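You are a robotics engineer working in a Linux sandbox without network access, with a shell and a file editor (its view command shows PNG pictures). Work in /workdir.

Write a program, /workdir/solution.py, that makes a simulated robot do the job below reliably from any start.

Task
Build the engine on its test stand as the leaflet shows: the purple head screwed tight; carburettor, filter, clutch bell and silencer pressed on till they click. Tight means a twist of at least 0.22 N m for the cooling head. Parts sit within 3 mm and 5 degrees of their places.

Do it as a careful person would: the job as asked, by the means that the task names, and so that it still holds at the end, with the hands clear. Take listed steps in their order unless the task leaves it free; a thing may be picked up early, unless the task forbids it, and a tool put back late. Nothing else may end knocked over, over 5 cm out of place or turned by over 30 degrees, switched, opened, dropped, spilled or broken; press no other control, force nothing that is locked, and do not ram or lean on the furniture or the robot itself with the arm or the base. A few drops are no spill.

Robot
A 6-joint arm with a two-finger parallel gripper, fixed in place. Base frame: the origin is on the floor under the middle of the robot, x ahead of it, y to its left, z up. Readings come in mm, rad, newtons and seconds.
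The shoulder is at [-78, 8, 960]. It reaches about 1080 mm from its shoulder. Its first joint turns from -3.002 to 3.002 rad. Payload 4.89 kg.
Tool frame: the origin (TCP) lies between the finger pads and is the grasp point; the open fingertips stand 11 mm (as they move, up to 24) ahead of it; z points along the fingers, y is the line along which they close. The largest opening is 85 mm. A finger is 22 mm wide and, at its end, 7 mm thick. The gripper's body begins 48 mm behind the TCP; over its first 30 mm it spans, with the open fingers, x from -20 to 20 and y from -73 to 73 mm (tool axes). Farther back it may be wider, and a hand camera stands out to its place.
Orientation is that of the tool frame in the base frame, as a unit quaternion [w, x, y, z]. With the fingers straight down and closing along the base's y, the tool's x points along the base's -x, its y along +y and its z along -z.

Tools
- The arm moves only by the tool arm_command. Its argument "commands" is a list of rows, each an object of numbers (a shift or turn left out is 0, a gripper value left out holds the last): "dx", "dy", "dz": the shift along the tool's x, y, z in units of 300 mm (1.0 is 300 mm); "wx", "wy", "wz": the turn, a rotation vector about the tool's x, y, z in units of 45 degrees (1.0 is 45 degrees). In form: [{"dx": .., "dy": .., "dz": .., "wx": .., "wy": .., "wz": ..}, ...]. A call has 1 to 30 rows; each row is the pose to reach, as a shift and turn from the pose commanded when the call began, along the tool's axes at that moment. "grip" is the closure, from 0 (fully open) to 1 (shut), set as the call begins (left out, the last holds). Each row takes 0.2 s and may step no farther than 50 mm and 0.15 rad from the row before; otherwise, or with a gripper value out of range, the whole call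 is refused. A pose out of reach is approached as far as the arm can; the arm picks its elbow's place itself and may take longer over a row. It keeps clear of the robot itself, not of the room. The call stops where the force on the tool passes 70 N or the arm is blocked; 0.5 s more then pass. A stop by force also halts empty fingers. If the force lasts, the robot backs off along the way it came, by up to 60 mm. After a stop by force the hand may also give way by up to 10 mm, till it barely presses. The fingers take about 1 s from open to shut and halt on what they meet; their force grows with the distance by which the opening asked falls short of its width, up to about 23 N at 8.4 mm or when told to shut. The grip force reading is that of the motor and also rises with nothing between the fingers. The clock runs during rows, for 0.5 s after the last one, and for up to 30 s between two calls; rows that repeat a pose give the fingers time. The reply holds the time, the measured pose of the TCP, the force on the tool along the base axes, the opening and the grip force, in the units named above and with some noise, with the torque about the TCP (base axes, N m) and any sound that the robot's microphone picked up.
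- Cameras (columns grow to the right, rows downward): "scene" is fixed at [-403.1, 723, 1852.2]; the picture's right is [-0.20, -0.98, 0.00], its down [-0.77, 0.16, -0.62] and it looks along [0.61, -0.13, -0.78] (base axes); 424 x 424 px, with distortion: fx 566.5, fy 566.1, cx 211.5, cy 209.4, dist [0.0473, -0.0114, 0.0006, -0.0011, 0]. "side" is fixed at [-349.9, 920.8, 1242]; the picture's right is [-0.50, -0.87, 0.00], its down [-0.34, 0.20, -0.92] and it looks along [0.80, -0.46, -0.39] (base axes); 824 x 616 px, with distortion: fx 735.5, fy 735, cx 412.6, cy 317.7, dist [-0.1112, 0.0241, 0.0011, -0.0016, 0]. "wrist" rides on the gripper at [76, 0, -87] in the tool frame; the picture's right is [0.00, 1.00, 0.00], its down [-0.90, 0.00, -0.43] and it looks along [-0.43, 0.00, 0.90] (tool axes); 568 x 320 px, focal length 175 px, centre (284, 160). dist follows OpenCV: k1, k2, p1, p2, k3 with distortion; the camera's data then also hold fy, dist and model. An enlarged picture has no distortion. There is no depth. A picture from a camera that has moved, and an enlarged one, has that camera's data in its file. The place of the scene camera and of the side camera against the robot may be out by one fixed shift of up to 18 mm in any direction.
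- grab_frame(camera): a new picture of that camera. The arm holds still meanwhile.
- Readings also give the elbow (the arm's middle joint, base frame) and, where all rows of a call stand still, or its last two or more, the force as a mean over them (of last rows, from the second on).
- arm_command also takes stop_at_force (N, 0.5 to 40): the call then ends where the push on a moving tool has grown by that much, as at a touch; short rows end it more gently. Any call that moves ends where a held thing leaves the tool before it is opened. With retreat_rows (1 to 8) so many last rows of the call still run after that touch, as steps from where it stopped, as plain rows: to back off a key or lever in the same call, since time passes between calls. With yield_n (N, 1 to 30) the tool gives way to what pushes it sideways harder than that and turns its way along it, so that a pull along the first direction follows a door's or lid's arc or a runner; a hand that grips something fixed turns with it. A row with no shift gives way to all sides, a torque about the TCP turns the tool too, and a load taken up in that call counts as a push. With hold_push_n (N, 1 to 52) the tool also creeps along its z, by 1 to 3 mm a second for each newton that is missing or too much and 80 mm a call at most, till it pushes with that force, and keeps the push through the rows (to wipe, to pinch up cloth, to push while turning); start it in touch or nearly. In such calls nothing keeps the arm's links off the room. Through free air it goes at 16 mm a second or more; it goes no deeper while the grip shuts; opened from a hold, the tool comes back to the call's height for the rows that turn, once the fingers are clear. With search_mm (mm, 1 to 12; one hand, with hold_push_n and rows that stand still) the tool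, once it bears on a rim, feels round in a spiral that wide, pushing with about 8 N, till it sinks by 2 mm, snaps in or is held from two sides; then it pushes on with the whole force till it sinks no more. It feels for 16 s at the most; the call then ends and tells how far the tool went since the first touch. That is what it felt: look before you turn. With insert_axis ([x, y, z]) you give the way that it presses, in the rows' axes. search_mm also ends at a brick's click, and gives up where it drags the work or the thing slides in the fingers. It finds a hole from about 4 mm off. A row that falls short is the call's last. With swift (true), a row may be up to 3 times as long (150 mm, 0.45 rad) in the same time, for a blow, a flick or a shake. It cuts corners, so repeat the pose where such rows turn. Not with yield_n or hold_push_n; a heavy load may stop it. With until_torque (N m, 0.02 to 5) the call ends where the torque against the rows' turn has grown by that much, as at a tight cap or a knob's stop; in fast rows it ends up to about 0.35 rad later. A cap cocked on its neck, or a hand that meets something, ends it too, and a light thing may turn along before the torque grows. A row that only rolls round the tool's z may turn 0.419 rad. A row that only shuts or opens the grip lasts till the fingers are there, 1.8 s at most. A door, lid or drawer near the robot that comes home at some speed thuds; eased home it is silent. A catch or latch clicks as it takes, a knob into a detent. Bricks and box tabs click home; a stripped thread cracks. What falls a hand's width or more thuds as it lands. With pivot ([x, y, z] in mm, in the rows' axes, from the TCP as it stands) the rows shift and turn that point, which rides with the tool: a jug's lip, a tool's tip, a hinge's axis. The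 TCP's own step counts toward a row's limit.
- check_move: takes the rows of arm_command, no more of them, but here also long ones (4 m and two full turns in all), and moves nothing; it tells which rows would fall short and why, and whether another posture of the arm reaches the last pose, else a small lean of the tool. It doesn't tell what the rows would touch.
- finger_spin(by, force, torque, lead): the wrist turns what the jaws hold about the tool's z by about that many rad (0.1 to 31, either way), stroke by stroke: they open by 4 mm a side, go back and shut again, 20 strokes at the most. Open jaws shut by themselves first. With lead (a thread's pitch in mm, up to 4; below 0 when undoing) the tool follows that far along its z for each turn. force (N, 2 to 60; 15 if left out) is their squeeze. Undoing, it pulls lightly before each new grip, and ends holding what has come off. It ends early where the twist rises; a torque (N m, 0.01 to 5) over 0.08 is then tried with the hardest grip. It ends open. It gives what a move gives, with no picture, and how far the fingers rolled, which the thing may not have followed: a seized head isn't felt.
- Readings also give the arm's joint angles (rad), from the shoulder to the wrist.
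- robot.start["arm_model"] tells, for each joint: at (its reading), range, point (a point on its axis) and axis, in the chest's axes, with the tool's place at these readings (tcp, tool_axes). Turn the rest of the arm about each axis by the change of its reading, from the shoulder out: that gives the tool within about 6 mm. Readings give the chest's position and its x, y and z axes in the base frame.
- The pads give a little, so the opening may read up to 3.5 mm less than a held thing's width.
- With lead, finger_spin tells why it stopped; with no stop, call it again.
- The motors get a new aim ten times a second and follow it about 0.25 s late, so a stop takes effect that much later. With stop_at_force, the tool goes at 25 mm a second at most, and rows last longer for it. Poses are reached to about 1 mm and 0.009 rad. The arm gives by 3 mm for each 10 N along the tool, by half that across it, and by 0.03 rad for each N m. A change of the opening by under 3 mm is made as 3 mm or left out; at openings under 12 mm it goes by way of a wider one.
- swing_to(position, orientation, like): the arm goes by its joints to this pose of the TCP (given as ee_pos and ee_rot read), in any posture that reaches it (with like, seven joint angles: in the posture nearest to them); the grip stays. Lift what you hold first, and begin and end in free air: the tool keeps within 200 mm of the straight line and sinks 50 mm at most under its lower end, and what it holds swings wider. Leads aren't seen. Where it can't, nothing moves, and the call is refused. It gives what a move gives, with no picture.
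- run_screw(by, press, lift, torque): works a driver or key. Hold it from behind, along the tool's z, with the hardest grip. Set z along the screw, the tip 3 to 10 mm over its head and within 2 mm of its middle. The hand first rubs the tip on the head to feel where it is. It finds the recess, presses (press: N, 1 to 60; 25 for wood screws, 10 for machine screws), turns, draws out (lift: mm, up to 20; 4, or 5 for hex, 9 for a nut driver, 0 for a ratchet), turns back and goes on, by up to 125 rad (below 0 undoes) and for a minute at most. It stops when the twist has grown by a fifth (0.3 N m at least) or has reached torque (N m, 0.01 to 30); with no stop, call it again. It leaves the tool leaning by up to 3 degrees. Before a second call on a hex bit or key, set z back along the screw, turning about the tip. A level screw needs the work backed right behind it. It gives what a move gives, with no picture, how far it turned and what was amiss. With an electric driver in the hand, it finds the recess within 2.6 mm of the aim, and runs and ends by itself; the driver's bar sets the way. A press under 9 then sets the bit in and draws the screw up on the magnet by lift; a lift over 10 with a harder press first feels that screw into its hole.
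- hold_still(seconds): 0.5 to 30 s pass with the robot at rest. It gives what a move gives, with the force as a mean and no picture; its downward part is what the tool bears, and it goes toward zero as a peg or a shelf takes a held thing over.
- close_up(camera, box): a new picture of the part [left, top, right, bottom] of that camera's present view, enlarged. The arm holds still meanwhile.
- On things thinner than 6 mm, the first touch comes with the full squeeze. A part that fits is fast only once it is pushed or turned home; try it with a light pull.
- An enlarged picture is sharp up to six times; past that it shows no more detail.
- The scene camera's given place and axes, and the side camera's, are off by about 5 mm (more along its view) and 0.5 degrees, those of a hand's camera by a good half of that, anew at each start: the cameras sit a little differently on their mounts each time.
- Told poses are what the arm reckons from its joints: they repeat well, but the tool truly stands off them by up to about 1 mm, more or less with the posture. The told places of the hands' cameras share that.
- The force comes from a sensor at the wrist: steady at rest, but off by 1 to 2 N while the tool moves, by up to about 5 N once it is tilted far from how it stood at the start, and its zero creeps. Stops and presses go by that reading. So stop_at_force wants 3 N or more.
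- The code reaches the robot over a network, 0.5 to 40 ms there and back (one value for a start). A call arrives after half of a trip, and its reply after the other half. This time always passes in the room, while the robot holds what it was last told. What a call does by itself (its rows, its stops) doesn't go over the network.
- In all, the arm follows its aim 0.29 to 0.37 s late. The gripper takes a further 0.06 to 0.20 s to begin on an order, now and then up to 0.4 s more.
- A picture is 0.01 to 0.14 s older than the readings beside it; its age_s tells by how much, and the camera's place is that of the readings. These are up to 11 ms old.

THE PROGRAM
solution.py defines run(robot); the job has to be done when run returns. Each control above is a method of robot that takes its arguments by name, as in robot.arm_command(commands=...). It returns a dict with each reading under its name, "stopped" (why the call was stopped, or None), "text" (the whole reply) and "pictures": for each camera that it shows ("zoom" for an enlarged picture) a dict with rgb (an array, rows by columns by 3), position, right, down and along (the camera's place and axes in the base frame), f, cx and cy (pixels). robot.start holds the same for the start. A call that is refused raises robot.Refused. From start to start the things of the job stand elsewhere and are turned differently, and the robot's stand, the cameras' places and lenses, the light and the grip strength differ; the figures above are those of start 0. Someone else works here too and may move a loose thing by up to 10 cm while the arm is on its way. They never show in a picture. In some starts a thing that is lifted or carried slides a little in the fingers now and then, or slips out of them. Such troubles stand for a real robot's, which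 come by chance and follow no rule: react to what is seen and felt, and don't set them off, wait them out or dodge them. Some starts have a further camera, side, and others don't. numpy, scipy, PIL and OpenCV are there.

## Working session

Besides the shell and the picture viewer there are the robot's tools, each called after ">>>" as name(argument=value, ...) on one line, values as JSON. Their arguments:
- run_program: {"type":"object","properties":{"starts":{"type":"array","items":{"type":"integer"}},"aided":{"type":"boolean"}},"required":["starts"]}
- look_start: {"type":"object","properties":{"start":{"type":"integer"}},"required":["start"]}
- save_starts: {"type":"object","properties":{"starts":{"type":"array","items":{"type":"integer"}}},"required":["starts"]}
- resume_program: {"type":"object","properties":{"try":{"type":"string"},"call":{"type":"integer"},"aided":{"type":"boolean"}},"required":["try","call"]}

Start 0 reads:
t: 0.0
ee_pos: [-38.5, 582.4, 1051.5]
ee_rot: [0.001, 0.001, 1.0, 0.0]
ft_force: [0.0, 0.0, 0.0]
wrist_torque: [0.0, 0.0, 0.0]
finger_gap: 85.2
grip_force: 0.2
joint angles: [1.51, 0.216, 0.0, 1.564, 1.782, 1.573, 1.511]
elbow: [59.1, 91.9, 1374.9]
chest position: [0.1, 0.2, 959.9]
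chest axes: [[1.0, 0.0, 0.0], [0.0, 1.0, 0.0], [0.0, 0.0, 1.0]]
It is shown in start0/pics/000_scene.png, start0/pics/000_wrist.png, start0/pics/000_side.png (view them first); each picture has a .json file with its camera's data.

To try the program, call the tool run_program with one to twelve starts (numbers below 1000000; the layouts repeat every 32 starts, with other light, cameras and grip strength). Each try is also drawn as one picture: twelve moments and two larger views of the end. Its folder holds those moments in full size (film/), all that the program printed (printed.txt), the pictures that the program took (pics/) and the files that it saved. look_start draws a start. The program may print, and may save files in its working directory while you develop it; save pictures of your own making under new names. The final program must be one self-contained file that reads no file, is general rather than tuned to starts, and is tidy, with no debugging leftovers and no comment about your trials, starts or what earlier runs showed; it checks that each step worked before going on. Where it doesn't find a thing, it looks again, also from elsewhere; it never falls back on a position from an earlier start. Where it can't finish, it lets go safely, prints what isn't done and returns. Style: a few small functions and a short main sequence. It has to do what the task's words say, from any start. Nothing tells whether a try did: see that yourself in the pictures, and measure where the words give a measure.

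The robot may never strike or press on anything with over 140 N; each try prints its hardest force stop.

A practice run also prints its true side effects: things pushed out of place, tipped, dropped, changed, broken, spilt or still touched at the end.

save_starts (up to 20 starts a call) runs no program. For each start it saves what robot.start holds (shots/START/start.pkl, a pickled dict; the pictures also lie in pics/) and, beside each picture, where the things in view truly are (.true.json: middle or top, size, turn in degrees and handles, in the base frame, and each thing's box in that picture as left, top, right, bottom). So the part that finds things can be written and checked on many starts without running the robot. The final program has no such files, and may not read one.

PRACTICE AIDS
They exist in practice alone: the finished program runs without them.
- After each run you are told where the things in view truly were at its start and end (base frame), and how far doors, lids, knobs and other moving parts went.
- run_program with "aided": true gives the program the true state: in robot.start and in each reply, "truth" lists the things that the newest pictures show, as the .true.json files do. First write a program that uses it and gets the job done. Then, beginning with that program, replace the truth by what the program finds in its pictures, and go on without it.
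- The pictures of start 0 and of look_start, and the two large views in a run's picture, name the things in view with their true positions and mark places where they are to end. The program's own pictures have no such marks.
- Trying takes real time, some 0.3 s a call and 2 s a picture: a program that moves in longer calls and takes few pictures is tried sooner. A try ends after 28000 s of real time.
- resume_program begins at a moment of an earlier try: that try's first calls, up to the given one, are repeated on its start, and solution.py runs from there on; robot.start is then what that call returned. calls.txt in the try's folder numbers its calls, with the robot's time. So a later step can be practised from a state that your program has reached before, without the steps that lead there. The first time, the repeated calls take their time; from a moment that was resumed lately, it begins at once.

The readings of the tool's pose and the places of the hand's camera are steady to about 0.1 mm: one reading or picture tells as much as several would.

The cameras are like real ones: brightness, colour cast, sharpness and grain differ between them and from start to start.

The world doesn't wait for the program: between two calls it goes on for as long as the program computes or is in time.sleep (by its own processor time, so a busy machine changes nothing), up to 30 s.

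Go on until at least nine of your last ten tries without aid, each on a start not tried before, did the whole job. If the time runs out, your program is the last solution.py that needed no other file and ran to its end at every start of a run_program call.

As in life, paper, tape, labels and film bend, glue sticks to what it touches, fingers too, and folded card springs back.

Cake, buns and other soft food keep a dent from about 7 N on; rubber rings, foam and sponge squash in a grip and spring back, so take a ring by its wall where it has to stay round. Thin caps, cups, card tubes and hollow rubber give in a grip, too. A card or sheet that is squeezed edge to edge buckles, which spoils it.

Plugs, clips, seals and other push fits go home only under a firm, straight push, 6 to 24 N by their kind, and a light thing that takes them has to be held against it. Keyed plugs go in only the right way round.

```bash
cd /workdir && ls -laR . | head -50 && cat start0/pics/*.json; nproc; free -g; python3 -c "import cv2, scipy, numpy; print(cv2.__version__, scipy.__version__, numpy.__version__)"; pip list 2>/dev/null
```

```text
.:
total 16
drwxr-xr-x  4 agent agent 4096 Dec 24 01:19 .
drwxr-xr-x 22 root  root  4096 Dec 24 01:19 ..
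drwxr-xr-x  2 agent agent 4096 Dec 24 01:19 pics
drwxr-xr-x  3 agent agent 4096 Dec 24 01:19 start0

./pics:
total 8
drwxr-xr-x 2 agent agent 4096 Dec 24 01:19 .
drwxr-xr-x 4 agent agent 4096 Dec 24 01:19 ..

./start0:
total 12
drwxr-xr-x 3 agent agent 4096 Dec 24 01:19 .
drwxr-xr-x 4 agent agent 4096 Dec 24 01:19 ..
drwxr-xr-x 2 agent agent 4096 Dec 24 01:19 pics

./start0/pics:
total 1232
drwxr-xr-x 2 agent agent   4096 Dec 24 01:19 .
drwxr-xr-x 3 agent agent   4096 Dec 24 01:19 ..
-rw-r--r-- 1 agent agent    277 Jan  1  1970 000_scene.json
-rw-r--r-- 1 agent agent 279624 Jan  1  1970 000_scene.png
-rw-r--r-- 1 agent agent    276 Jan  1  1970 000_side.json
-rw-r--r-- 1 agent agent 638205 Jan  1  1970 000_side.png
-rw-r--r-- 1 agent agent    194 Jan  1  1970 000_wrist.json
-rw-r--r-- 1 agent agent 317350 Jan  1  1970 000_wrist.png
{"position": [-403.1, 723.0, 1852.2], "right": [-0.2012, -0.9796, 0.0], "down": [-0.7653, 0.1572, -0.6242], "along": [0.6115, -0.1256, -0.7812], "f": 566.5, "cx": 211.5, "cy": 209.4, "fy": 566.1, "dist": [0.0473, -0.0114, 0.0006, -0.0011, 0], "model": "radial", "age_s": 0.094}{"position": [-349.9, 920.8, 1242.0], "right": [-0.498, -0.8672, 0.0], "down": [-0.3422, 0.1965, -0.9188], "along": [0.7968, -0.4576, -0.3946], "f": 735.5, "cx": 412.6, "cy": 317.7, "fy": 735.0, "dist": [-0.1112, 0.0241, 0.0011, -0.0016, 0], "model": "radial", "age_s": 0.097}{"position": [-115.1, 582.0, 1137.8], "right": [0.0019, 1.0, 0.0022], "down": [0.9023, -0.0027, 0.4311], "along": [0.4311, 0.0012, -0.9023], "f": 175.0, "cx": 284.0, "cy": 160.0, "age_s": 0.111}2
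               total        used        free      shared  buff/cache   available
Mem:               3           0           3           0           0           3
Swap:              0           0           0
4.12.0 1.16.1 2.3.5
```

View /workdir/start0/pics/000_scene.png

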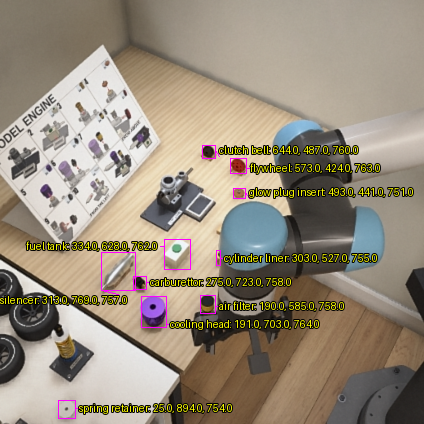

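View /workdir/start0/pics/000_wrist.png

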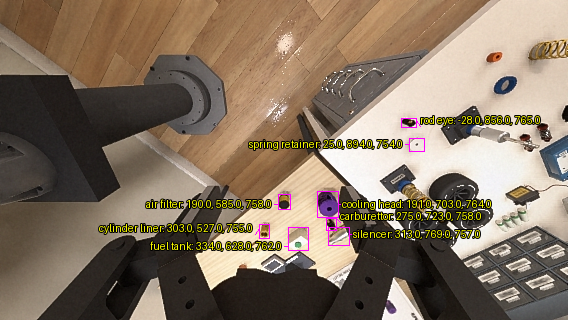

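View /workdir/start0/pics/000_side.png

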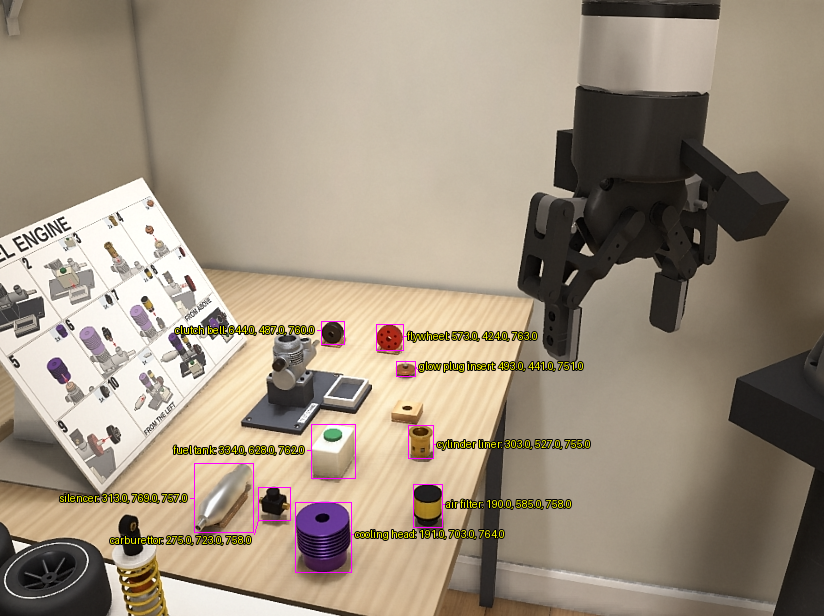

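>>> save_starts(starts=[0,1,2,3,4,5,6,7,8,9,10,11])

```text
shots/0: start.pkl, pics/000_scene.true.json, pics/000_wrist.true.json, pics/000_side.true.json
shots/1: start.pkl, pics/000_scene.true.json, pics/000_wrist.true.json, pics/000_side.true.json
shots/2: start.pkl, pics/000_scene.true.json, pics/000_wrist.true.json, pics/000_side.true.json
shots/3: start.pkl, pics/000_scene.true.json, pics/000_wrist.true.json, pics/000_side.true.json
shots/4: start.pkl, pics/000_scene.true.json, pics/000_wrist.true.json, pics/000_side.true.json
shots/5: start.pkl, pics/000_scene.true.json, pics/000_wrist.true.json, pics/000_side.true.json
shots/6: start.pkl, pics/000_scene.true.json, pics/000_wrist.true.json, pics/000_side.true.json
shots/7: start.pkl, pics/000_scene.true.json, pics/000_wrist.true.json, pics/000_side.true.json
shots/8: start.pkl, pics/000_scene.true.json, pics/000_wrist.true.json, pics/000_side.true.json
shots/9: start.pkl, pics/000_scene.true.json, pics/000_wrist.true.json, pics/000_side.true.json
shots/10: start.pkl, pics/000_scene.true.json, pics/000_wrist.true.json, pics/000_side.true.json
shots/11: start.pkl, pics/000_scene.true.json, pics/000_wrist.true.json, pics/000_side.true.json
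```

```bash
cd /workdir && ls -la shots/0 shots/0/pics && cat shots/0/pics/000_side.true.json && python3 -c "
import pickle
d=pickle.load(open('shots/0/start.pkl','rb'))
for k,v in d.items():
    if k=='pictures':
        for c,p in v.items(): print(c,{a:(b.shape if a=='rgb' else b) for a,b in p.items()})
    else: print(k,v)
"
```

```text
shots/0:
total 2564
drwxr-xr-x  3 agent agent    4096 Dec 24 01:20 .
drwxr-xr-x 14 agent agent    4096 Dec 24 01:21 ..
drwxr-xr-x  2 agent agent    4096 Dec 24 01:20 pics
-rw-r--r--  1 agent agent 2610618 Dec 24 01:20 start.pkl

shots/0/pics:
total 1240
drwxr-xr-x 2 agent agent   4096 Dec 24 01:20 .
drwxr-xr-x 3 agent agent   4096 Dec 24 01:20 ..
-rw-r--r-- 1 agent agent    277 Jan  1  1970 000_scene.json
-rw-r--r-- 1 agent agent 267285 Jan  1  1970 000_scene.png
-rw-r--r-- 1 agent agent   1867 Jan  1  1970 000_scene.true.json
-rw-r--r-- 1 agent agent    276 Jan  1  1970 000_side.json
-rw-r--r-- 1 agent agent 648487 Jan  1  1970 000_side.png
-rw-r--r-- 1 agent agent   1840 Jan  1  1970 000_side.true.json
-rw-r--r-- 1 agent agent    194 Jan  1  1970 000_wrist.json
-rw-r--r-- 1 agent agent 313710 Jan  1  1970 000_wrist.png
-rw-r--r-- 1 agent agent   1811 Jan  1  1970 000_wrist.true.json
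{"time_s": 0.0, "things": [{"name": "cylinder liner", "centre": [303.0, 527.0, 755.0], "size": [28.0, 28.0, 31.0], "yaw": 163.0, "tilt": 0, "foot_top_z": [740.0, 771.0], "box": [408, 425, 433, 458]}, {"name": "glow plug insert", "centre": [493.0, 441.0, 751.0], "size": [29.0, 29.0, 21.0], "yaw": 141.0, "tilt": 0, "foot_top_z": [740.0, 761.0], "box": [396, 361, 415, 376]}, {"name": "flywheel", "centre": [573.0, 424.0, 763.0], "size": [39.0, 39.0, 12.0], "yaw": 135.0, "tilt": 90, "foot_top_z": [743.0, 782.0], "box": [376, 324, 403, 350]}, {"name": "fuel tank", "centre": [334.0, 628.0, 762.0], "size": [56.0, 34.0, 44.0], "yaw": -45.0, "tilt": 0, "foot_top_z": [740.0, 784.0], "box": [311, 424, 355, 478]}, {"name": "cooling head", "centre": [191.0, 703.0, 764.0], "size": [50.0, 50.0, 49.0], "yaw": 30.0, "tilt": 0, "foot_top_z": [740.0, 789.0], "box": [295, 502, 351, 572]}, {"name": "carburettor", "centre": [275.0, 723.0, 758.0], "size": [18.0, 34.0, 36.0], "yaw": 131.0, "tilt": 0, "foot_top_z": [740.0, 776.0], "box": [258, 487, 290, 520]}, {"name": "air filter", "centre": [190.0, 585.0, 758.0], "size": [30.0, 30.0, 36.0], "yaw": -27.0, "tilt": 0, "foot_top_z": [740.0, 776.0], "box": [413, 484, 442, 527]}, {"name": "silencer", "centre": [313.0, 769.0, 757.0], "size": [27.0, 27.0, 104.0], "yaw": -45.0, "tilt": 90, "foot_top_z": [743.0, 770.0], "box": [194, 463, 253, 532]}, {"name": "clutch bell", "centre": [644.0, 487.0, 760.0], "size": [34.0, 34.0, 22.0], "yaw": 135.0, "tilt": 90, "foot_top_z": [743.0, 777.0], "box": [321, 321, 344, 344]}, {"name": "rod eye", "centre": [-28.0, 856.0, 765.0], "size": [14.0, 14.0, 30.0], "yaw": -45.0, "tilt": 0, "foot_top_z": [750.0, 780.0]}, {"name": "spring retainer", "centre": [25.0, 894.0, 754.0], "size": [31.0, 31.0, 9.0], "yaw": -45.0, "tilt":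 0, "foot_top_z": [750.0, 759.0]}]}stopped None
text t: 0.0
ee_pos: [-38.5, 582.4, 1051.5]
ee_rot: [0.001, 0.001, 1.0, 0.0]
ft_force: [0.0, 0.0, 0.0]
wrist_torque: [0.0, 0.0, 0.0]
finger_gap: 85.2
grip_force: 0.2
joint angles: [1.51, 0.216, 0.0, 1.564, 1.782, 1.573, 1.511]
elbow: [59.1, 91.9, 1374.9]
chest position: [0.1, 0.2, 959.9]
chest axes: [[1.0, 0.0, 0.0], [0.0, 1.0, 0.0], [0.0, 0.0, 1.0]]
t 0.0
ee_pos [-38.5, 582.4, 1051.5]
ee_rot [0.001, 0.001, 1.0, 0.0]
ft_force [0.0, 0.0, 0.0]
wrist_torque [0.0, 0.0, 0.0]
finger_gap 85.2
grip_force 0.2
joint angles [1.51, 0.216, 0.0, 1.564, 1.782, 1.573, 1.511]
elbow [59.1, 91.9, 1374.9]
chest position [0.1, 0.2, 959.9]
chest axes [[1.0, 0.0, 0.0], [0.0, 1.0, 0.0], [0.0, 0.0, 1.0]]
scene {'position': array([-403.1,  723. , 1852.2]), 'right': array([-0.2012, -0.9796,  0.    ]), 'down': array([-0.7653,  0.1572, -0.6242]), 'along': array([ 0.6115, -0.1256, -0.7812]), 'f': 566.5, 'cx': 211.5, 'cy': 209.4, 'fy': 566.1, 'dist': array([ 0.0473, -0.0114,  0.0006, -0.0011,  0.    ]), 'model': 'radial', 'age_s': 0.094, 'rgb': (424, 424, 3)}
wrist {'position': array([-115.1,  582. , 1137.8]), 'right': array([0.0019, 1.    , 0.0022]), 'down': array([ 0.9023, -0.0027,  0.4311]), 'along': array([ 0.4311,  0.0012, -0.9023]), 'f': 175.0, 'cx': 284.0, 'cy': 160.0, 'age_s': 0.111, 'rgb': (320, 568, 3)}
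side {'position': array([-349.9,  920.8, 1242. ]), 'right': array([-0.498 , -0.8672,  0.    ]), 'down': array([-0.3422,  0.1965, -0.9188]), 'along': array([ 0.7968, -0.4576, -0.3946]), 'f': 735.5, 'cx': 412.6, 'cy': 317.7, 'fy': 735.0, 'dist': array([-0.1112,  0.0241,  0.0011, -0.0016,  0.    ]), 'model': 'radial', 'age_s': 0.097, 'rgb': (616, 824, 3)}
arm_model {'at': [1.50988, 0.21712, 0.0, 1.56347, 1.78128, 1.57167, 1.51111], 'range': [[-2.96706, 2.96706], [-1.65806, 1.95477], [0.0, 0.0], [0.03491, 2.86234], [-1.15192, 4.76475], [-2.96706, 2.96706], [-3.05433, 3.05433]], 'point': [[60.0, 0.0, 0.0], [-77.7, 8.4, 0.0], [-77.7, 8.4, 0.0], [58.6, 91.8, 415.0], [82.0, 474.5, 333.3], [-44.8, 482.2, 333.3], [-38.6, 582.1, 233.4]], 'axis': [[0.0, 0.0, 1.0], [-0.9981, 0.0609, 0.0], [0.0, 0.0, 0.0], [-0.9981, 0.0609, 0.0], [0.9981, -0.0609, 0.0], [-0.0609, -0.9981, -0.0006], [0.001, 0.0005, -1.0]], 'slides': [False, False, False, False, False, False, False], 'tcp': [-38.5, 582.2, 91.4], 'tool_axes': [[-1.0, 0.0013, -0.001], [0.0012, 1.0, 0.0005], [0.001, 0.0005, -1.0]]}
```

>>> save_starts(starts=[12,13,14,15,16,17,18,19,20,21,22,23,24,25,26,27,28,29,30,31])

```text
shots/12: start.pkl, pics/000_scene.true.json, pics/000_wrist.true.json, pics/000_side.true.json
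shots/13: start.pkl, pics/000_scene.true.json, pics/000_wrist.true.json, pics/000_side.true.json
shots/14: start.pkl, pics/000_scene.true.json, pics/000_wrist.true.json, pics/000_side.true.json
shots/15: start.pkl, pics/000_scene.true.json, pics/000_wrist.true.json, pics/000_side.true.json
shots/16: start.pkl, pics/000_scene.true.json, pics/000_wrist.true.json, pics/000_side.true.json
shots/17: start.pkl, pics/000_scene.true.json, pics/000_wrist.true.json, pics/000_side.true.json
shots/18: start.pkl, pics/000_scene.true.json, pics/000_wrist.true.json, pics/000_side.true.json
shots/19: start.pkl, pics/000_scene.true.json, pics/000_wrist.true.json, pics/000_side.true.json
shots/20: start.pkl, pics/000_scene.true.json, pics/000_wrist.true.json, pics/000_side.true.json
shots/21: start.pkl, pics/000_scene.true.json, pics/000_wrist.true.json, pics/000_side.true.json
shots/22: start.pkl, pics/000_scene.true.json, pics/000_wrist.true.json, pics/000_side.true.json
shots/23: start.pkl, pics/000_scene.true.json, pics/000_wrist.true.json, pics/000_side.true.json
shots/24: start.pkl, pics/000_scene.true.json, pics/000_wrist.true.json, pics/000_side.true.json
shots/25: start.pkl, pics/000_scene.true.json, pics/000_wrist.true.json, pics/000_side.true.json
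shots/26: start.pkl, pics/000_scene.true.json, pics/000_wrist.true.json, pics/000_side.true.json
shots/27: start.pkl, pics/000_scene.true.json, pics/000_wrist.true.json, pics/000_side.true.json
shots/28: start.pkl, pics/000_scene.true.json, pics/000_wrist.true.json, pics/000_side.true.json
shots/29: start.pkl, pics/000_scene.true.json, pics/000_wrist.true.json, pics/000_side.true.json
shots/30: start.pkl, pics/000_scene.true.json, pics/000_wrist.true.json, pics/000_side.true.json
shots/31: start.pkl, pics/000_scene.true.json, pics/000_wrist.true.json, pics/000_side.true.json
```

```bash
cd /workdir && mkdir -p dev v && cat > dev/summ.py <<'E'
import pickle,json,glob,os,numpy as np
names=['fuel tank','cylinder liner','glow plug insert','cooling head','carburettor','air filter','flywheel','clutch bell','silencer']
for s in range(32):
    d=pickle.load(open(f'shots/{s}/start.pkl','rb'))
    T={}
    for f in glob.glob(f'shots/{s}/pics/*.true.json'):
        for t in json.load(open(f))['things']: T[t['name']]=t
    print(s,d['ee_pos'],np.round(d['ee_rot'],2),d['chest position'][2],[ (c,p['rgb'].shape[:2],round(p['f'])) for c,p in d['pictures'].items()], [n for n in T if n not in names])
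    if s<6: print('   ',' '.join(f"{n.split()[-1][:4]}:{int(T[n]['centre'][0])},{int(T[n]['centre'][1])},{int(T[n]['centre'][2])}/{int(T[n]['yaw'])}/{T[n]['size']}" for n in names if n in T))
E
python3 dev/summ.py
python3 -c "
from PIL import Image
W=Image.new('RGB',(424*4,424*3))
for i in range(12):
    W.paste(Image.open(f'shots/{i}/pics/000_scene.png').resize((424,424)),(424*(i%4),424*(i//4)))
W.save('v/m.png')
"
```

```text
0 [-38.5, 582.4, 1051.5] [0. 0. 1. 0.] 959.9 [('scene', (424, 424), 566), ('wrist', (320, 568), 175), ('side', (616, 824), 736)] ['rod eye', 'spring retainer']
    tank:334,628,762/-45/[56.0, 34.0, 44.0] line:303,527,755/163/[28.0, 28.0, 31.0] inse:493,441,751/141/[29.0, 29.0, 21.0] head:191,703,764/30/[50.0, 50.0, 49.0] carb:275,723,758/131/[18.0, 34.0, 36.0] filt:190,585,758/-27/[30.0, 30.0, 36.0] flyw:573,424,763/135/[39.0, 39.0, 12.0] bell:644,487,760/135/[34.0, 34.0, 22.0] sile:313,769,757/-45/[27.0, 27.0, 104.0]
1 [363.3, 136.3, 1079.6] [-0. -0.  1. -0.] 959.9 [('scene', (424, 424), 373), ('wrist', (320, 568), 175), ('side', (616, 824), 764)] []
    tank:535,833,762/-17/[56.0, 34.0, 44.0] line:508,483,755/70/[28.0, 28.0, 31.0] inse:426,527,751/10/[29.0, 29.0, 21.0] head:268,786,764/15/[50.0, 50.0, 49.0] carb:338,615,758/8/[18.0, 34.0, 36.0] filt:705,562,758/61/[30.0, 30.0, 36.0] flyw:573,565,763/135/[39.0, 39.0, 12.0] bell:644,629,760/135/[34.0, 34.0, 22.0] sile:313,910,757/-45/[27.0, 27.0, 104.0]
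2 [540.0, 298.9, 1106.2] [ 0. -0.  1.  0.] 960.1 [('scene', (424, 424), 467), ('wrist', (320, 568), 175), ('side', (616, 824), 764)] []
    tank:656,305,762/119/[56.0, 34.0, 44.0] line:578,412,755/-32/[28.0, 28.0, 31.0] inse:399,571,751/82/[29.0, 29.0, 21.0] head:518,683,764/-89/[50.0, 50.0, 49.0] carb:343,513,758/141/[18.0, 34.0, 36.0] filt:721,508,758/180/[30.0, 30.0, 36.0] flyw:680,388,763/135/[39.0, 39.0, 12.0] bell:750,452,760/135/[34.0, 34.0, 22.0] sile:419,733,757/-45/[27.0, 27.0, 104.0]
3 [471.1, 330.6, 1121.2] [0. 0. 1. 0.] 959.9 [('scene', (424, 424), 413), ('wrist', (320, 568), 175), ('side', (616, 824), 764)] []
    tank:540,273,762/-133/[56.0, 34.0, 44.0] line:501,706,755/-164/[28.0, 28.0, 31.0] inse:646,578,751/-108/[29.0, 29.0, 21.0] head:265,700,764/-151/[50.0, 50.0, 49.0] carb:425,546,758/-83/[18.0, 34.0, 36.0] filt:732,394,758/-47/[30.0, 30.0, 36.0] flyw:609,388,763/135/[39.0, 39.0, 12.0] bell:680,452,760/135/[34.0, 34.0, 22.0] sile:349,733,757/-45/[27.0, 27.0, 104.0]
4 [560.5, -6.6, 1076.7] [0. 0. 1. 0.] 960.1 [('scene', (424, 424), 462), ('wrist', (320, 568), 175), ('side', (616, 824), 764)] []
    tank:797,13,762/66/[56.0, 34.0, 44.0] line:1001,66,755/-148/[28.0, 28.0, 31.0] inse:716,137,751/-16/[29.0, 29.0, 21.0] head:783,271,764/-33/[50.0, 50.0, 49.0] carb:826,355,758/-136/[18.0, 34.0, 36.0] filt:941,261,758/66/[30.0, 30.0, 36.0] flyw:855,-56,763/90/[39.0, 39.0, 12.0] bell:950,-61,760/90/[34.0, 34.0, 22.0] sile:915,372,757/-90/[27.0, 27.0, 104.0]
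5 [191.4, 527.6, 1053.0] [0. 0. 1. 0.] 960.2 [('scene', (424, 424), 565), ('wrist', (320, 568), 175), ('side', (616, 824), 725)] []
    tank:582,305,762/-149/[56.0, 34.0, 44.0] line:198,662,755/99/[28.0, 28.0, 31.0] inse:346,417,751/58/[29.0, 29.0, 21.0] head:512,466,764/3/[50.0, 50.0, 49.0] carb:423,745,758/-105/[18.0, 34.0, 36.0] filt:293,546,758/174/[30.0, 30.0, 36.0] flyw:573,424,763/135/[39.0, 39.0, 12.0] bell:644,487,760/135/[34.0, 34.0, 22.0] sile:313,769,757/-45/[27.0, 27.0, 104.0]
6 [498.1, 257.2, 1077.6] [0. 0. 1. 0.] 959.9 [('scene', (424, 424), 409), ('wrist', (320, 568), 175), ('side', (616, 824), 764)] []
7 [509.5, 311.1, 1092.3] [ 0. -0.  1.  0.] 959.9 [('scene', (424, 424), 483), ('wrist', (320, 568), 175), ('side', (616, 824), 764)] []
8 [226.8, 374.5, 1049.2] [0. 0. 1. 0.] 960.1 [('scene', (424, 424), 459), ('wrist', (320, 568), 175), ('side', (616, 824), 764)] []
9 [191.4, 574.6, 1056.8] [0. 0. 1. 0.] 959.9 [('scene', (424, 424), 355), ('wrist', (320, 568), 175), ('side', (616, 824), 764)] []
10 [49.5, 590.2, 1120.0] [0. 0. 1. 0.] 960.0 [('scene', (424, 424), 548), ('wrist', (320, 568), 175), ('side', (616, 824), 764)] []
11 [311.6, 417.3, 1119.5] [ 0.  0.  1. -0.] 960.0 [('scene', (424, 424), 566), ('wrist', (320, 568), 175), ('side', (616, 824), 693)] []
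12 [546.7, -126.6, 1124.8] [ 0.  0.  1. -0.] 959.9 [('scene', (424, 424), 378), ('wrist', (320, 568), 175), ('side', (616, 824), 764)] []
13 [280.5, 366.0, 1099.4] [0. 0. 1. 0.] 960.1 [('scene', (424, 424), 566), ('wrist', (320, 568), 175), ('side', (616, 824), 721)] []
14 [533.3, 297.1, 1076.9] [0. 0. 1. 0.] 959.9 [('scene', (424, 424), 430), ('wrist', (320, 568), 175), ('side', (616, 824), 764)] []
15 [399.0, 377.5, 1107.0] [0. 0. 1. 0.] 959.9 [('scene', (424, 424), 491), ('wrist', (320, 568), 175), ('side', (616, 824), 764)] []
16 [432.8, 164.8, 1086.8] [0. 0. 1. 0.] 959.9 [('scene', (424, 424), 398), ('wrist', (320, 568), 175), ('side', (616, 824), 764)] []
17 [556.0, 179.3, 1065.9] [0. 0. 1. 0.] 959.9 [('scene', (424, 424), 391), ('wrist', (320, 568), 175), ('side', (616, 824), 764)] []
18 [445.0, -330.7, 1059.7] [0. 0. 1. 0.] 959.9 [('scene', (424, 424), 357), ('wrist', (320, 568), 175), ('side', (616, 824), 764)] []
19 [-103.5, 567.8, 1116.8] [ 0. -0.  1.  0.] 959.8 [('scene', (424, 424), 566), ('wrist', (320, 568), 175), ('side', (616, 824), 733)] []
20 [71.7, 555.4, 1109.1] [-0.  0.  1. -0.] 960.1 [('scene', (424, 424), 377), ('wrist', (320, 568), 175), ('side', (616, 824), 764)] []
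21 [32.6, 587.6, 1063.2] [0. 0. 1. 0.] 959.9 [('scene', (424, 424), 387), ('wrist', (320, 568), 175), ('side', (616, 824), 764)] ['rod eye', 'spring retainer']
22 [10.9, 479.6, 1054.8] [0. 0. 1. 0.] 960.1 [('scene', (424, 424), 566), ('wrist', (320, 568), 175), ('side', (616, 824), 764)] []
23 [80.2, 580.9, 1115.4] [0. 0. 1. 0.] 959.9 [('scene', (424, 424), 432), ('wrist', (320, 568), 175), ('side', (616, 824), 682)] []
24 [541.7, 145.1, 1057.7] [ 0. -0.  1.  0.] 959.9 [('scene', (424, 424), 566), ('wrist', (320, 568), 175), ('side', (616, 824), 705)] []
25 [11.8, 522.9, 1028.0] [-0.  0.  1.  0.] 960.1 [('scene', (424, 424), 508), ('wrist', (320, 568), 175), ('side', (616, 824), 764)] ['rod eye']
26 [528.5, 187.8, 1027.4] [0. 0. 1. 0.] 960.1 [('scene', (424, 424), 427), ('wrist', (320, 568), 175), ('side', (616, 824), 764)] []
27 [315.1, 484.7, 1064.2] [0. 0. 1. 0.] 959.9 [('scene', (424, 424), 543), ('wrist', (320, 568), 175), ('side', (616, 824), 764)] []
28 [395.5, 223.6, 1079.6] [0. 0. 1. 0.] 960.1 [('scene', (424, 424), 410), ('wrist', (320, 568), 175), ('side', (616, 824), 764)] []
29 [529.9, 292.4, 1104.0] [0. 0. 1. 0.] 959.9 [('scene', (424, 424), 551), ('wrist', (320, 568), 175), ('side', (616, 824), 764)] []
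30 [212.0, 478.8, 1065.5] [0. 0. 1. 0.] 960.1 [('scene', (424, 424), 566), ('wrist', (320, 568), 175), ('side', (616, 824), 764)] []
31 [63.6, 579.2, 1032.2] [-0.  0.  1.  0.] 960.1 [('scene', (424, 424), 566), ('wrist', (320, 568), 175), ('side', (616, 824), 764)] ['rod eye']
```

View /workdir/v/m.png

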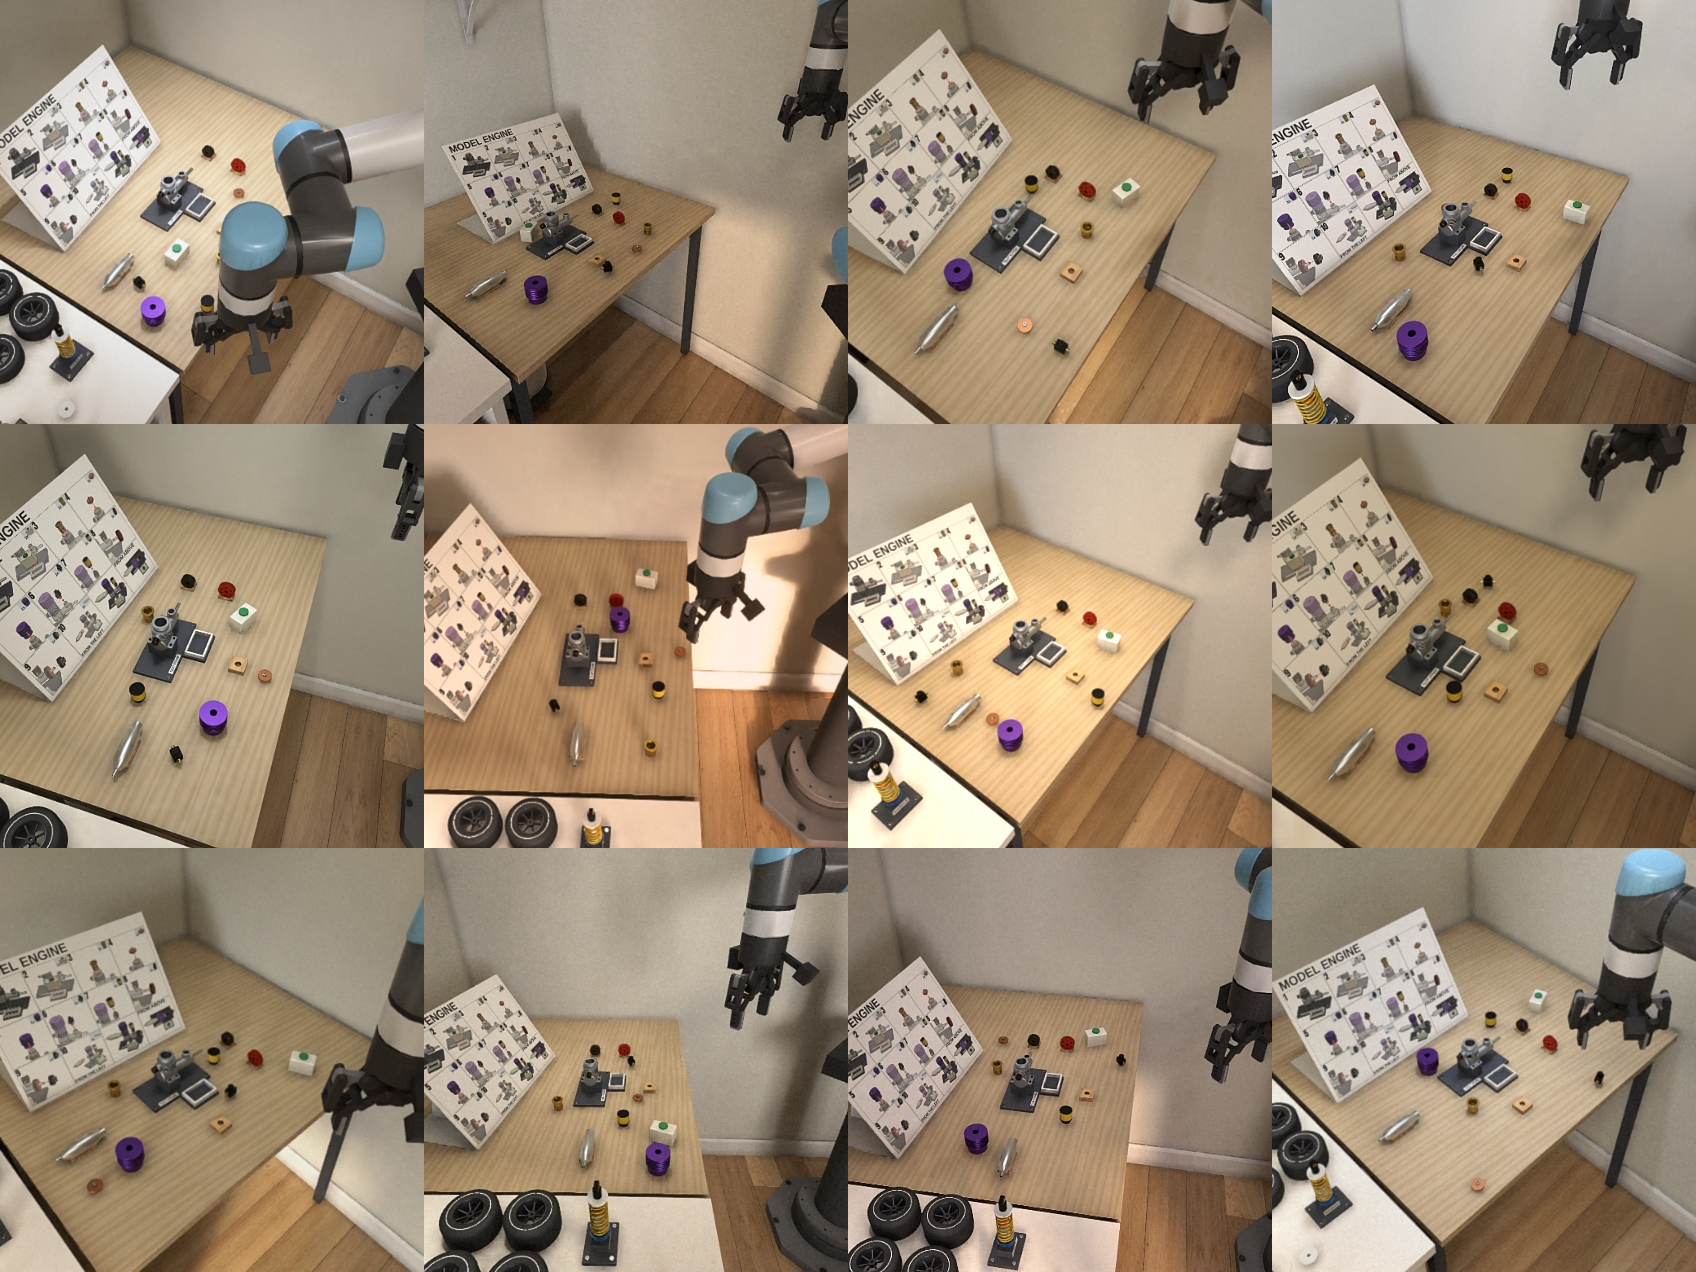

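```bash
cd /workdir && cat > dev/summ2.py <<'E'
import pickle,json,glob,os,numpy as np
names=['fuel tank','cylinder liner','glow plug insert','cooling head','carburettor','air filter','flywheel','clutch bell','silencer']
for s in range(32):
    d=pickle.load(open(f'shots/{s}/start.pkl','rb'))
    T={}
    for f in glob.glob(f'shots/{s}/pics/*.true.json'):
        for t in json.load(open(f))['things']: T[t['name']]=t
    a=np.radians(T['flywheel']['yaw']-90); R=np.array([[np.cos(a),-np.sin(a)],[np.sin(a),np.cos(a)]]); o=np.array(T['flywheel']['centre'][:2])
    loc=lambda p: tuple(int(round(v)) for v in R.T@(np.array(p[:2])-o))
    print(s,int(np.degrees(a)),o,'base',loc([60,0]),' '.join(f"{n.split()[-1][:4]}:{loc(T[n]['centre'])}".replace(' ','') for n in names if n in T and n!='flywheel'))
E
python3 dev/summ2.py
cat > solution.py <<'E'
import numpy as np
from PIL import Image
def run(robot):
    for name,box in dict(a=[0,170,250,490]).items():
        pass
    p=robot.start['pictures']['side']
    Image.fromarray(p['rgb']).save('side_full.png')
    print(robot.start['text'])
E
python3 -c "
from PIL import Image
W=Image.new('RGB',(412*4,308*2))
for k,i in enumerate([1,6,8,12,16,17,18,28]):
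    W.paste(Image.open(f'shots/{i}/pics/000_side.png').resize((412,308)),(412*(k%4),308*(k//4)))
W.save('v/m.png')
"
```

```text
0 45 [573. 424.] base (-663, 63) tank:(-25,313) line:(-118,264) inse:(-45,69) head:(-73,467) carb:(1,422) filt:(-157,385) bell:(95,-6) sile:(60,428)
1 45 [573. 565.] base (-762, -37) tank:(163,216) line:(-104,-12) inse:(-131,77) head:(-59,372) carb:(-131,202) filt:(91,-95) bell:(95,-5) sile:(60,428)
2 45 [680. 388.] base (-713, 164) tank:(-76,-42) line:(-55,89) inse:(-69,328) head:(94,323) carb:(-150,327) filt:(114,56) bell:(95,-4) sile:(59,429)
3 45 [609. 388.] base (-663, 114) tank:(-130,-33) line:(148,301) inse:(161,108) head:(-23,464) carb:(-18,242) filt:(91,-83) bell:(95,-5) sile:(60,428)
4 0 [855. -56.] base (-795, 56) tank:(-58,69) line:(146,122) inse:(-139,193) head:(-72,327) carb:(-29,411) filt:(86,317) bell:(95,-5) sile:(60,428)
5 45 [573. 424.] base (-663, 63) tank:(-78,-91) line:(-97,433) inse:(-165,156) head:(-13,73) carb:(121,333) filt:(-112,284) bell:(95,-6) sile:(60,428)
6 45 [644. 494.] base (-762, 64) tank:(-88,42) line:(163,343) inse:(-2,397) head:(-72,414) carb:(164,454) filt:(-163,218) bell:(95,-5) sile:(60,428)
7 45 [609. 459.] base (-713, 64) tank:(-24,64) line:(122,57) inse:(-129,93) head:(-31,378) carb:(86,-64) filt:(-20,235) bell:(95,-5) sile:(60,428)
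8 45 [644. 494.] base (-762, 64) tank:(-83,-71) line:(141,297) inse:(-29,453) head:(-29,373) carb:(-34,113) filt:(71,67) bell:(95,-5) sile:(60,428)
9 45 [644. 494.] base (-762, 64) tank:(-110,380) line:(158,273) inse:(-49,233) head:(-95,467) carb:(-24,65) filt:(-15,332) bell:(95,-5) sile:(60,428)
10 45 [644. 494.] base (-762, 64) tank:(-72,-45) line:(165,131) inse:(185,-4) head:(139,394) carb:(-152,46) filt:(-43,278) bell:(95,-5) sile:(60,428)
11 45 [680. 459.] base (-763, 114) tank:(130,-100) line:(-10,273) inse:(-158,401) head:(158,260) carb:(-155,4) filt:(166,42) bell:(95,-4) sile:(59,429)
12 0 [755. -56.] base (-695, 56) tank:(5,-111) line:(-134,121) inse:(-2,59) head:(191,374) carb:(-79,395) filt:(187,150) bell:(95,-5) sile:(60,428)
13 45 [573. 494.] base (-712, 13) tank:(-25,64) line:(156,341) inse:(208,274) head:(10,263) carb:(-27,-127) filt:(-68,324) bell:(95,-5) sile:(60,428)
14 45 [680. 459.] base (-763, 114) tank:(-136,311) line:(153,178) inse:(64,58) head:(-74,423) carb:(-124,69) filt:(-21,264) bell:(95,-4) sile:(59,429)
15 45 [680. 459.] base (-763, 114) tank:(22,69) line:(-101,474) inse:(62,-70) head:(-135,285) carb:(-153,222) filt:(32,295) bell:(95,-4) sile:(59,429)
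16 45 [573. 565.] base (-762, -37) tank:(-141,160) line:(-95,427) inse:(89,49) head:(-121,317) carb:(37,333) filt:(148,48) bell:(95,-5) sile:(60,428)
17 45 [715. 424.] base (-763, 163) tank:(158,64) line:(52,71) inse:(165,293) head:(-62,291) carb:(-54,85) filt:(21,-97) bell:(95,-6) sile:(60,428)
18 0 [ 755. -156.] base (-695, 156) tank:(-63,60) line:(-133,45) inse:(38,318) head:(-85,382) carb:(148,70) filt:(169,286) bell:(95,-5) sile:(60,428)
19 45 [538. 530.] base (-713, -37) tank:(158,233) line:(159,74) inse:(-73,114) head:(-45,433) carb:(26,-86) filt:(-4,320) bell:(95,-5) sile:(60,428)
20 45 [503. 494.] base (-663, -36) tank:(-138,301) line:(-16,240) inse:(137,301) head:(-93,397) carb:(76,313) filt:(-10,86) bell:(95,-4) sile:(60,428)
21 45 [644. 353.] base (-663, 163) tank:(-59,266) line:(86,306) inse:(49,57) head:(-44,373) carb:(168,123) filt:(-89,74) bell:(95,-6) sile:(60,428)
22 45 [538. 459.] base (-663, 13) tank:(-77,105) line:(-32,419) inse:(-155,308) head:(65,325) carb:(-152,424) filt:(-73,330) bell:(95,-5) sile:(60,428)
23 45 [573. 494.] base (-712, 13) tank:(4,-81) line:(-152,15) inse:(-6,486) head:(-128,330) carb:(-130,154) filt:(33,310) bell:(95,-5) sile:(60,428)
24 45 [573. 424.] base (-663, 63) tank:(-98,-54) line:(143,457) inse:(-127,424) head:(163,191) carb:(1,288) filt:(-46,347) bell:(95,-6) sile:(60,428)
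25 45 [715. 424.] base (-763, 163) tank:(-66,89) line:(-82,376) inse:(-61,249) head:(147,342) carb:(-27,303) filt:(-25,390) bell:(95,-6) sile:(60,428)
26 45 [644. 494.] base (-762, 64) tank:(-101,-9) line:(130,89) inse:(-49,259) head:(141,346) carb:(9,325) filt:(75,-139) bell:(95,-5) sile:(60,428)
27 45 [503. 494.] base (-663, -36) tank:(-86,47) line:(-122,445) inse:(-56,122) head:(-66,233) carb:(126,361) filt:(-30,361) bell:(95,-4) sile:(60,428)
28 45 [644. 494.] base (-762, 64) tank:(12,316) line:(-31,447) inse:(74,308) head:(-114,374) carb:(-137,246) filt:(-6,72) bell:(95,-5) sile:(60,428)
29 0 [855. -56.] base (-795, 56) tank:(96,-101) line:(200,315) inse:(133,49) head:(-32,360) carb:(-60,80) filt:(12,72) bell:(95,-5) sile:(60,428)
30 45 [644. 424.] base (-713, 113) tank:(-117,-7) line:(130,283) inse:(-136,132) head:(135,388) carb:(-86,324) filt:(29,337) bell:(95,-6) sile:(60,428)
31 45 [573. 494.] base (-712, 13) tank:(126,57) line:(-108,330) inse:(-78,-107) head:(-122,415) carb:(-8,218) filt:(-153,-27) bell:(95,-5) sile:(60,428)
```

View /workdir/v/m.png

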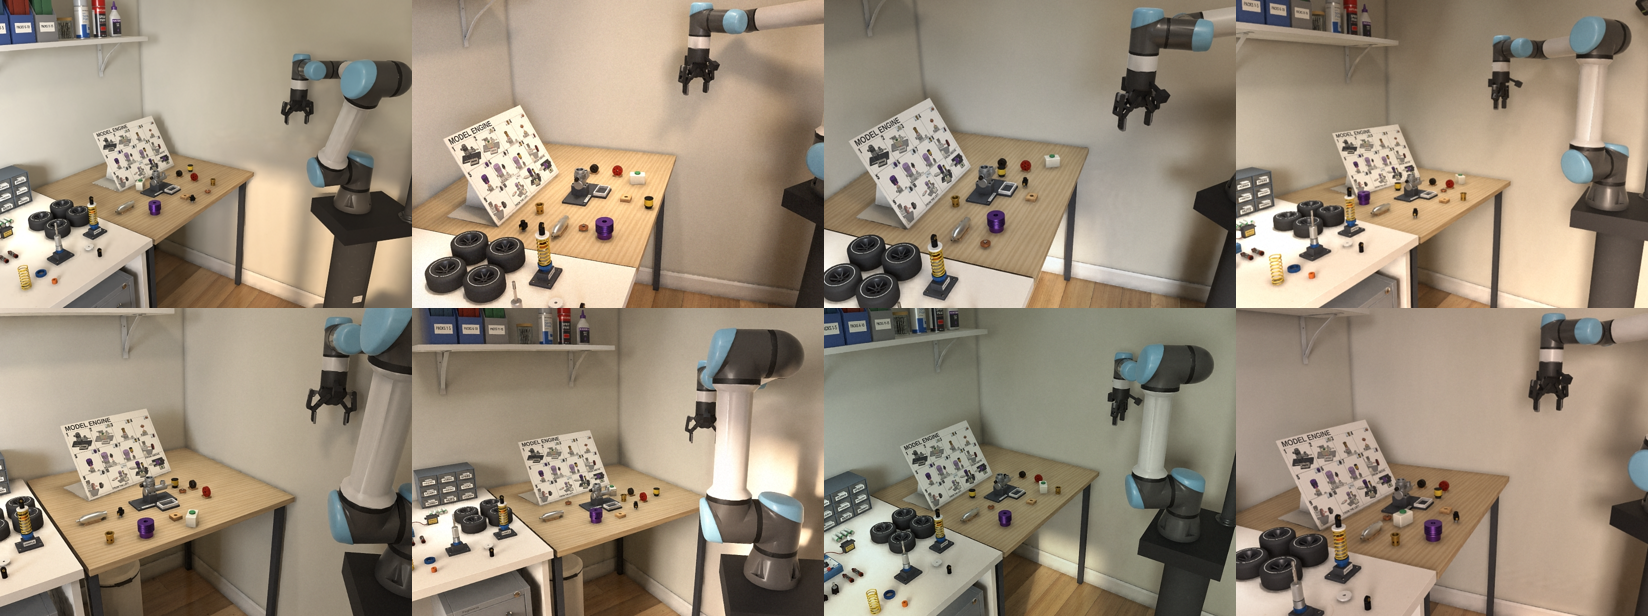

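```bash
cd /workdir && cat > dev/lib0.py <<'E'
import numpy as np, pickle
from PIL import Image
from scipy.spatial.transform import Rotation as Rot
def Rz(a): return Rot.from_euler('z',a,degrees=True).as_matrix()
def Ry(a): return Rot.from_euler('y',a,degrees=True).as_matrix()
def Rx(a): return Rot.from_euler('x',a,degrees=True).as_matrix()
DOWN=np.diag([-1.,1.,-1.])
def q2R(q): return Rot.from_quat([q[1],q[2],q[3],q[0]]).as_matrix()
class Arm:
    def __init__(s,robot):
        s.r=robot; s.take(robot.start); s.shots={}
    def take(s,rep):
        s.rep=rep; s.p=np.array(rep['ee_pos'],float); s.R=q2R(rep['ee_rot']); return rep
    def rows(s,p,R,step=45,turn=0.14):
        d=s.R.T@(np.array(p)-s.p); w=Rot.from_matrix(s.R.T@R).as_rotvec()
        n=max(1,int(np.ceil(max(np.linalg.norm(d)/step,np.linalg.norm(w)/turn))))
        return [dict(zip(['dx','dy','dz','wx','wy','wz'],map(float,np.r_[d/300,w/(np.pi/4)]*(i+1)/n))) for i in range(n)]
    def go(s,p,R=None,step=45,**kw):
        R=s.R if R is None else R
        while True:
            rows=s.rows(p,R,step)
            rep=s.take(s.r.arm_command(commands=rows[:30],**kw))
            if len(rows)<=30 or rep['stopped']: return rep
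    def shot(s,name,box=None,cam='wrist'):
        rep=s.r.grab_frame(camera=cam) if box is None else s.r.close_up(camera=cam,box=[float(b) for b in box])
        pic=rep['pictures']['zoom' if box is not None else cam]
        pic['ee']=(s.p,s.R)
        s.shots[name]=pic
        return rep
    def px(s,P):
        c=s.rep['pictures']['wrist'] if 'wrist' in s.rep.get('pictures',{}) else s.r.grab_frame(camera='wrist')['pictures']['wrist']
        d=np.array(P)-c['position']; z=d@c['along']
        return np.array([c['cx']+c['f']*(d@c['right'])/z,c['cy']+c['f']*(d@c['down'])/z]),z
    def zoom(s,name,P,half):
        (u,v),z=s.px(P); h=half*175/z
        return s.shot(name,[u-h,v-h,u+h,v+h])
    def dump(s): pickle.dump(s.shots,open('shots.pkl','wb'))
def bench(robot):
    T={t['name']:t for t in robot.start['truth']} if isinstance(robot.start['truth'],list) else robot.start['truth']
    a=T['flywheel']['yaw']-90; B=Rz(a); o=np.r_[T['flywheel']['centre'][:2],740.]
    return T,B,o
E
cat dev/lib0.py > solution.py; cat >> solution.py <<'E'
def run(robot):
    print(str(robot.start['truth'])[:300])
    T,B,o=bench(robot); A=Arm(robot)
    W=lambda *p:o+B@np.array(p,float)
    rep=A.go(W(140,190,300),B@Ry(-25)@DOWN)
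    print(rep['text'],list(rep.keys()),list(rep['pictures'].keys()))
    rep=A.shot('leaf'); print(rep['text'])
    for i in range(3):
        for j in range(2):
            rep=A.shot(f'leaf{i}{j}',[140+i*90,50+j*100,250+i*90,160+j*100])
    print(rep['text'],{k:(v.shape if k=='rgb' else v) for k,v in rep['pictures']['zoom'].items()})
    rep=A.go(W(60,190,200),B@DOWN); print(rep['text'], W(60,190,200))
    A.shot('stand'); rep=A.shot('standz',[184,80,384,200]); print(rep['text'],rep['pictures']['zoom']['rgb'].shape)
    rep=A.shot('standz2',[0,0,568,320]); print(rep['text'],rep['pictures']['zoom']['rgb'].shape)
    rep=A.shot('sc',[100,100,300,300],'scene'); print(rep['text'],rep['pictures']['zoom']['rgb'].shape)
    rep=A.shot('si',[200,280,400,480],'side'); print(rep['text'],rep['pictures']['zoom']['rgb'].shape)
    A.dump()
E
```

```text
(no output)
```

>>> run_program(starts=[0], aided=true)

```text
start 0: the program ran to its end; ended at 7 s after 14 calls; force stops 0; side effects: none; picture: runs/003_start0/film.png
truly, at the start (base frame, mm): cylinder liner middle [303.0, 527.0, 755.0], turned 163.0 degrees; glow plug insert middle [493.0, 441.0, 751.0], turned 141.0 degrees; flywheel middle [573.0, 424.0, 763.0], turned 135.0 degrees; fuel tank middle [334.0, 628.0, 762.0], turned -45.0 degrees; cooling head middle [191.0, 703.0, 764.0], turned 30.0 degrees; carburettor middle [275.0, 723.0, 758.0], turned 131.0 degrees; air filter middle [190.0, 585.0, 758.0], turned -27.0 degrees; silencer middle [313.0, 769.0, 757.0], turned -45.0 degrees; clutch bell middle [644.0, 487.0, 760.0], turned 135.0 degrees; rod eye middle [-28.0, 856.0, 765.0], turned -45.0 degrees; spring retainer middle [25.0, 894.0, 754.0], turned -45.0 degrees
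truly, at the end (base frame, mm): cylinder liner middle [303.0, 527.0, 755.0], turned 163.0 degrees; glow plug insert middle [493.0, 441.0, 751.0], turned 141.0 degrees; flywheel middle [573.0, 424.0, 763.0], turned 135.0 degrees; fuel tank middle [334.0, 628.0, 762.0], turned -45.0 degrees; cooling head middle [191.0, 703.0, 764.0], turned 30.0 degrees; carburettor middle [275.0, 723.0, 758.0], turned 131.0 degrees; air filter middle [190.0, 585.0, 758.0], turned -27.0 degrees; silencer middle [313.0, 769.0, 757.0], turned -45.0 degrees; clutch bell middle [644.0, 487.0, 760.0], turned 135.0 degrees; engine leaflet middle [623.0, 818.0, 873.0], turned -41.0 degrees
[{'name': 'cylinder liner', 'centre': [303.0, 527.0, 755.0], 'size': [28.0, 28.0, 31.0], 'yaw': 163.0, 'tilt': 0, 'foot_top_z': [740.0, 771.0]}, {'name': 'glow plug insert', 'centre': [493.0, 441.0, 751.0], 'size': [29.0, 29.0, 21.0], 'yaw': 141.0, 'tilt': 0, 'foot_top_z': [740.0, 761.0]}, {'name': 
t: 4.2
ee_pos: [537.0, 657.9, 1038.9]
ee_rot: [0.2, -0.374, 0.902, 0.083]
ft_force: [0.6, -1.1, 0.3]
wrist_torque: [0.13, 0.1, 0.08]
finger_gap: 85.2
grip_force: 0.1
joint angles: [0.777, 0.571, 0.0, 1.262, 2.269, 1.566, -0.009]
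elbow: [219.1, 166.1, 1318.2]
joints allow a turn about the tool's z of: [2.967, -2.967]
chest position: [0.1, 0.2, 959.9]
chest axes: [[1.0, 0.0, 0.0], [0.0, 1.0, 0.0], [0.0, 0.0, 1.0]] ['stopped', 'text', 't', 'ee_pos', 'ee_rot', 'ft_force', 'wrist_torque', 'finger_gap', 'grip_force', 'joint angles', 'elbow', "joints allow a turn about the tool's z of", 'chest position', 'chest axes', 'truth', 'pictures'] []
taken
2.91 times; it has an f, cx and cy of its own {'position': array([ 462.2,  582.8, 1085.1]), 'right': array([-0.707 ,  0.7072,  0.0023]), 'down': array([0.4509, 0.4483, 0.7718]), 'along': array([ 0.5448,  0.5468, -0.6358]), 'f': 509.2, 'cx': 19.3, 'cy': 29.1, 'age_s': 0.122, 'rgb': (320, 568, 3), 'ee': (array([ 537. ,  657.9, 1038.9]), array([[-6.40380700e-01, -7.07634883e-01,  2.98605814e-01],
       [-6.41259375e-01,  7.06578273e-01,  2.99221587e-01],
       [-4.22728013e-01,  1.31951310e-04, -9.06256591e-01]]))}
t: 6.5
ee_pos: [481.8, 600.3, 939.6]
ee_rot: [0.0, -0.383, 0.924, -0.001]
ft_force: [-0.4, -0.1, 0.1]
wrist_torque: [0.02, -0.03, 0.01]
finger_gap: 85.2
grip_force: 0.1
joint angles: [0.775, 0.627, 0.0, 1.262, 1.888, 1.573, -0.01]
elbow: [233.0, 179.1, 1304.1]
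joints allow a turn about the tool's z of: [2.967, -2.967]
chest position: [0.1, 0.2, 959.9]
chest axes: [[1.0, 0.0, 0.0], [0.0, 1.0, 0.0], [0.0, 0.0, 1.0]] [481.07611845 600.7766953  940.        ]
2.67 times; it has an f, cx and cy of its own (320, 568, 3)
1.00 times; it has an f, cx and cy of its own (320, 568, 3)
2.12 times; it has an f, cx and cy of its own (424, 424, 3)
3.03 times; it has an f, cx and cy of its own (613, 824, 3)
```

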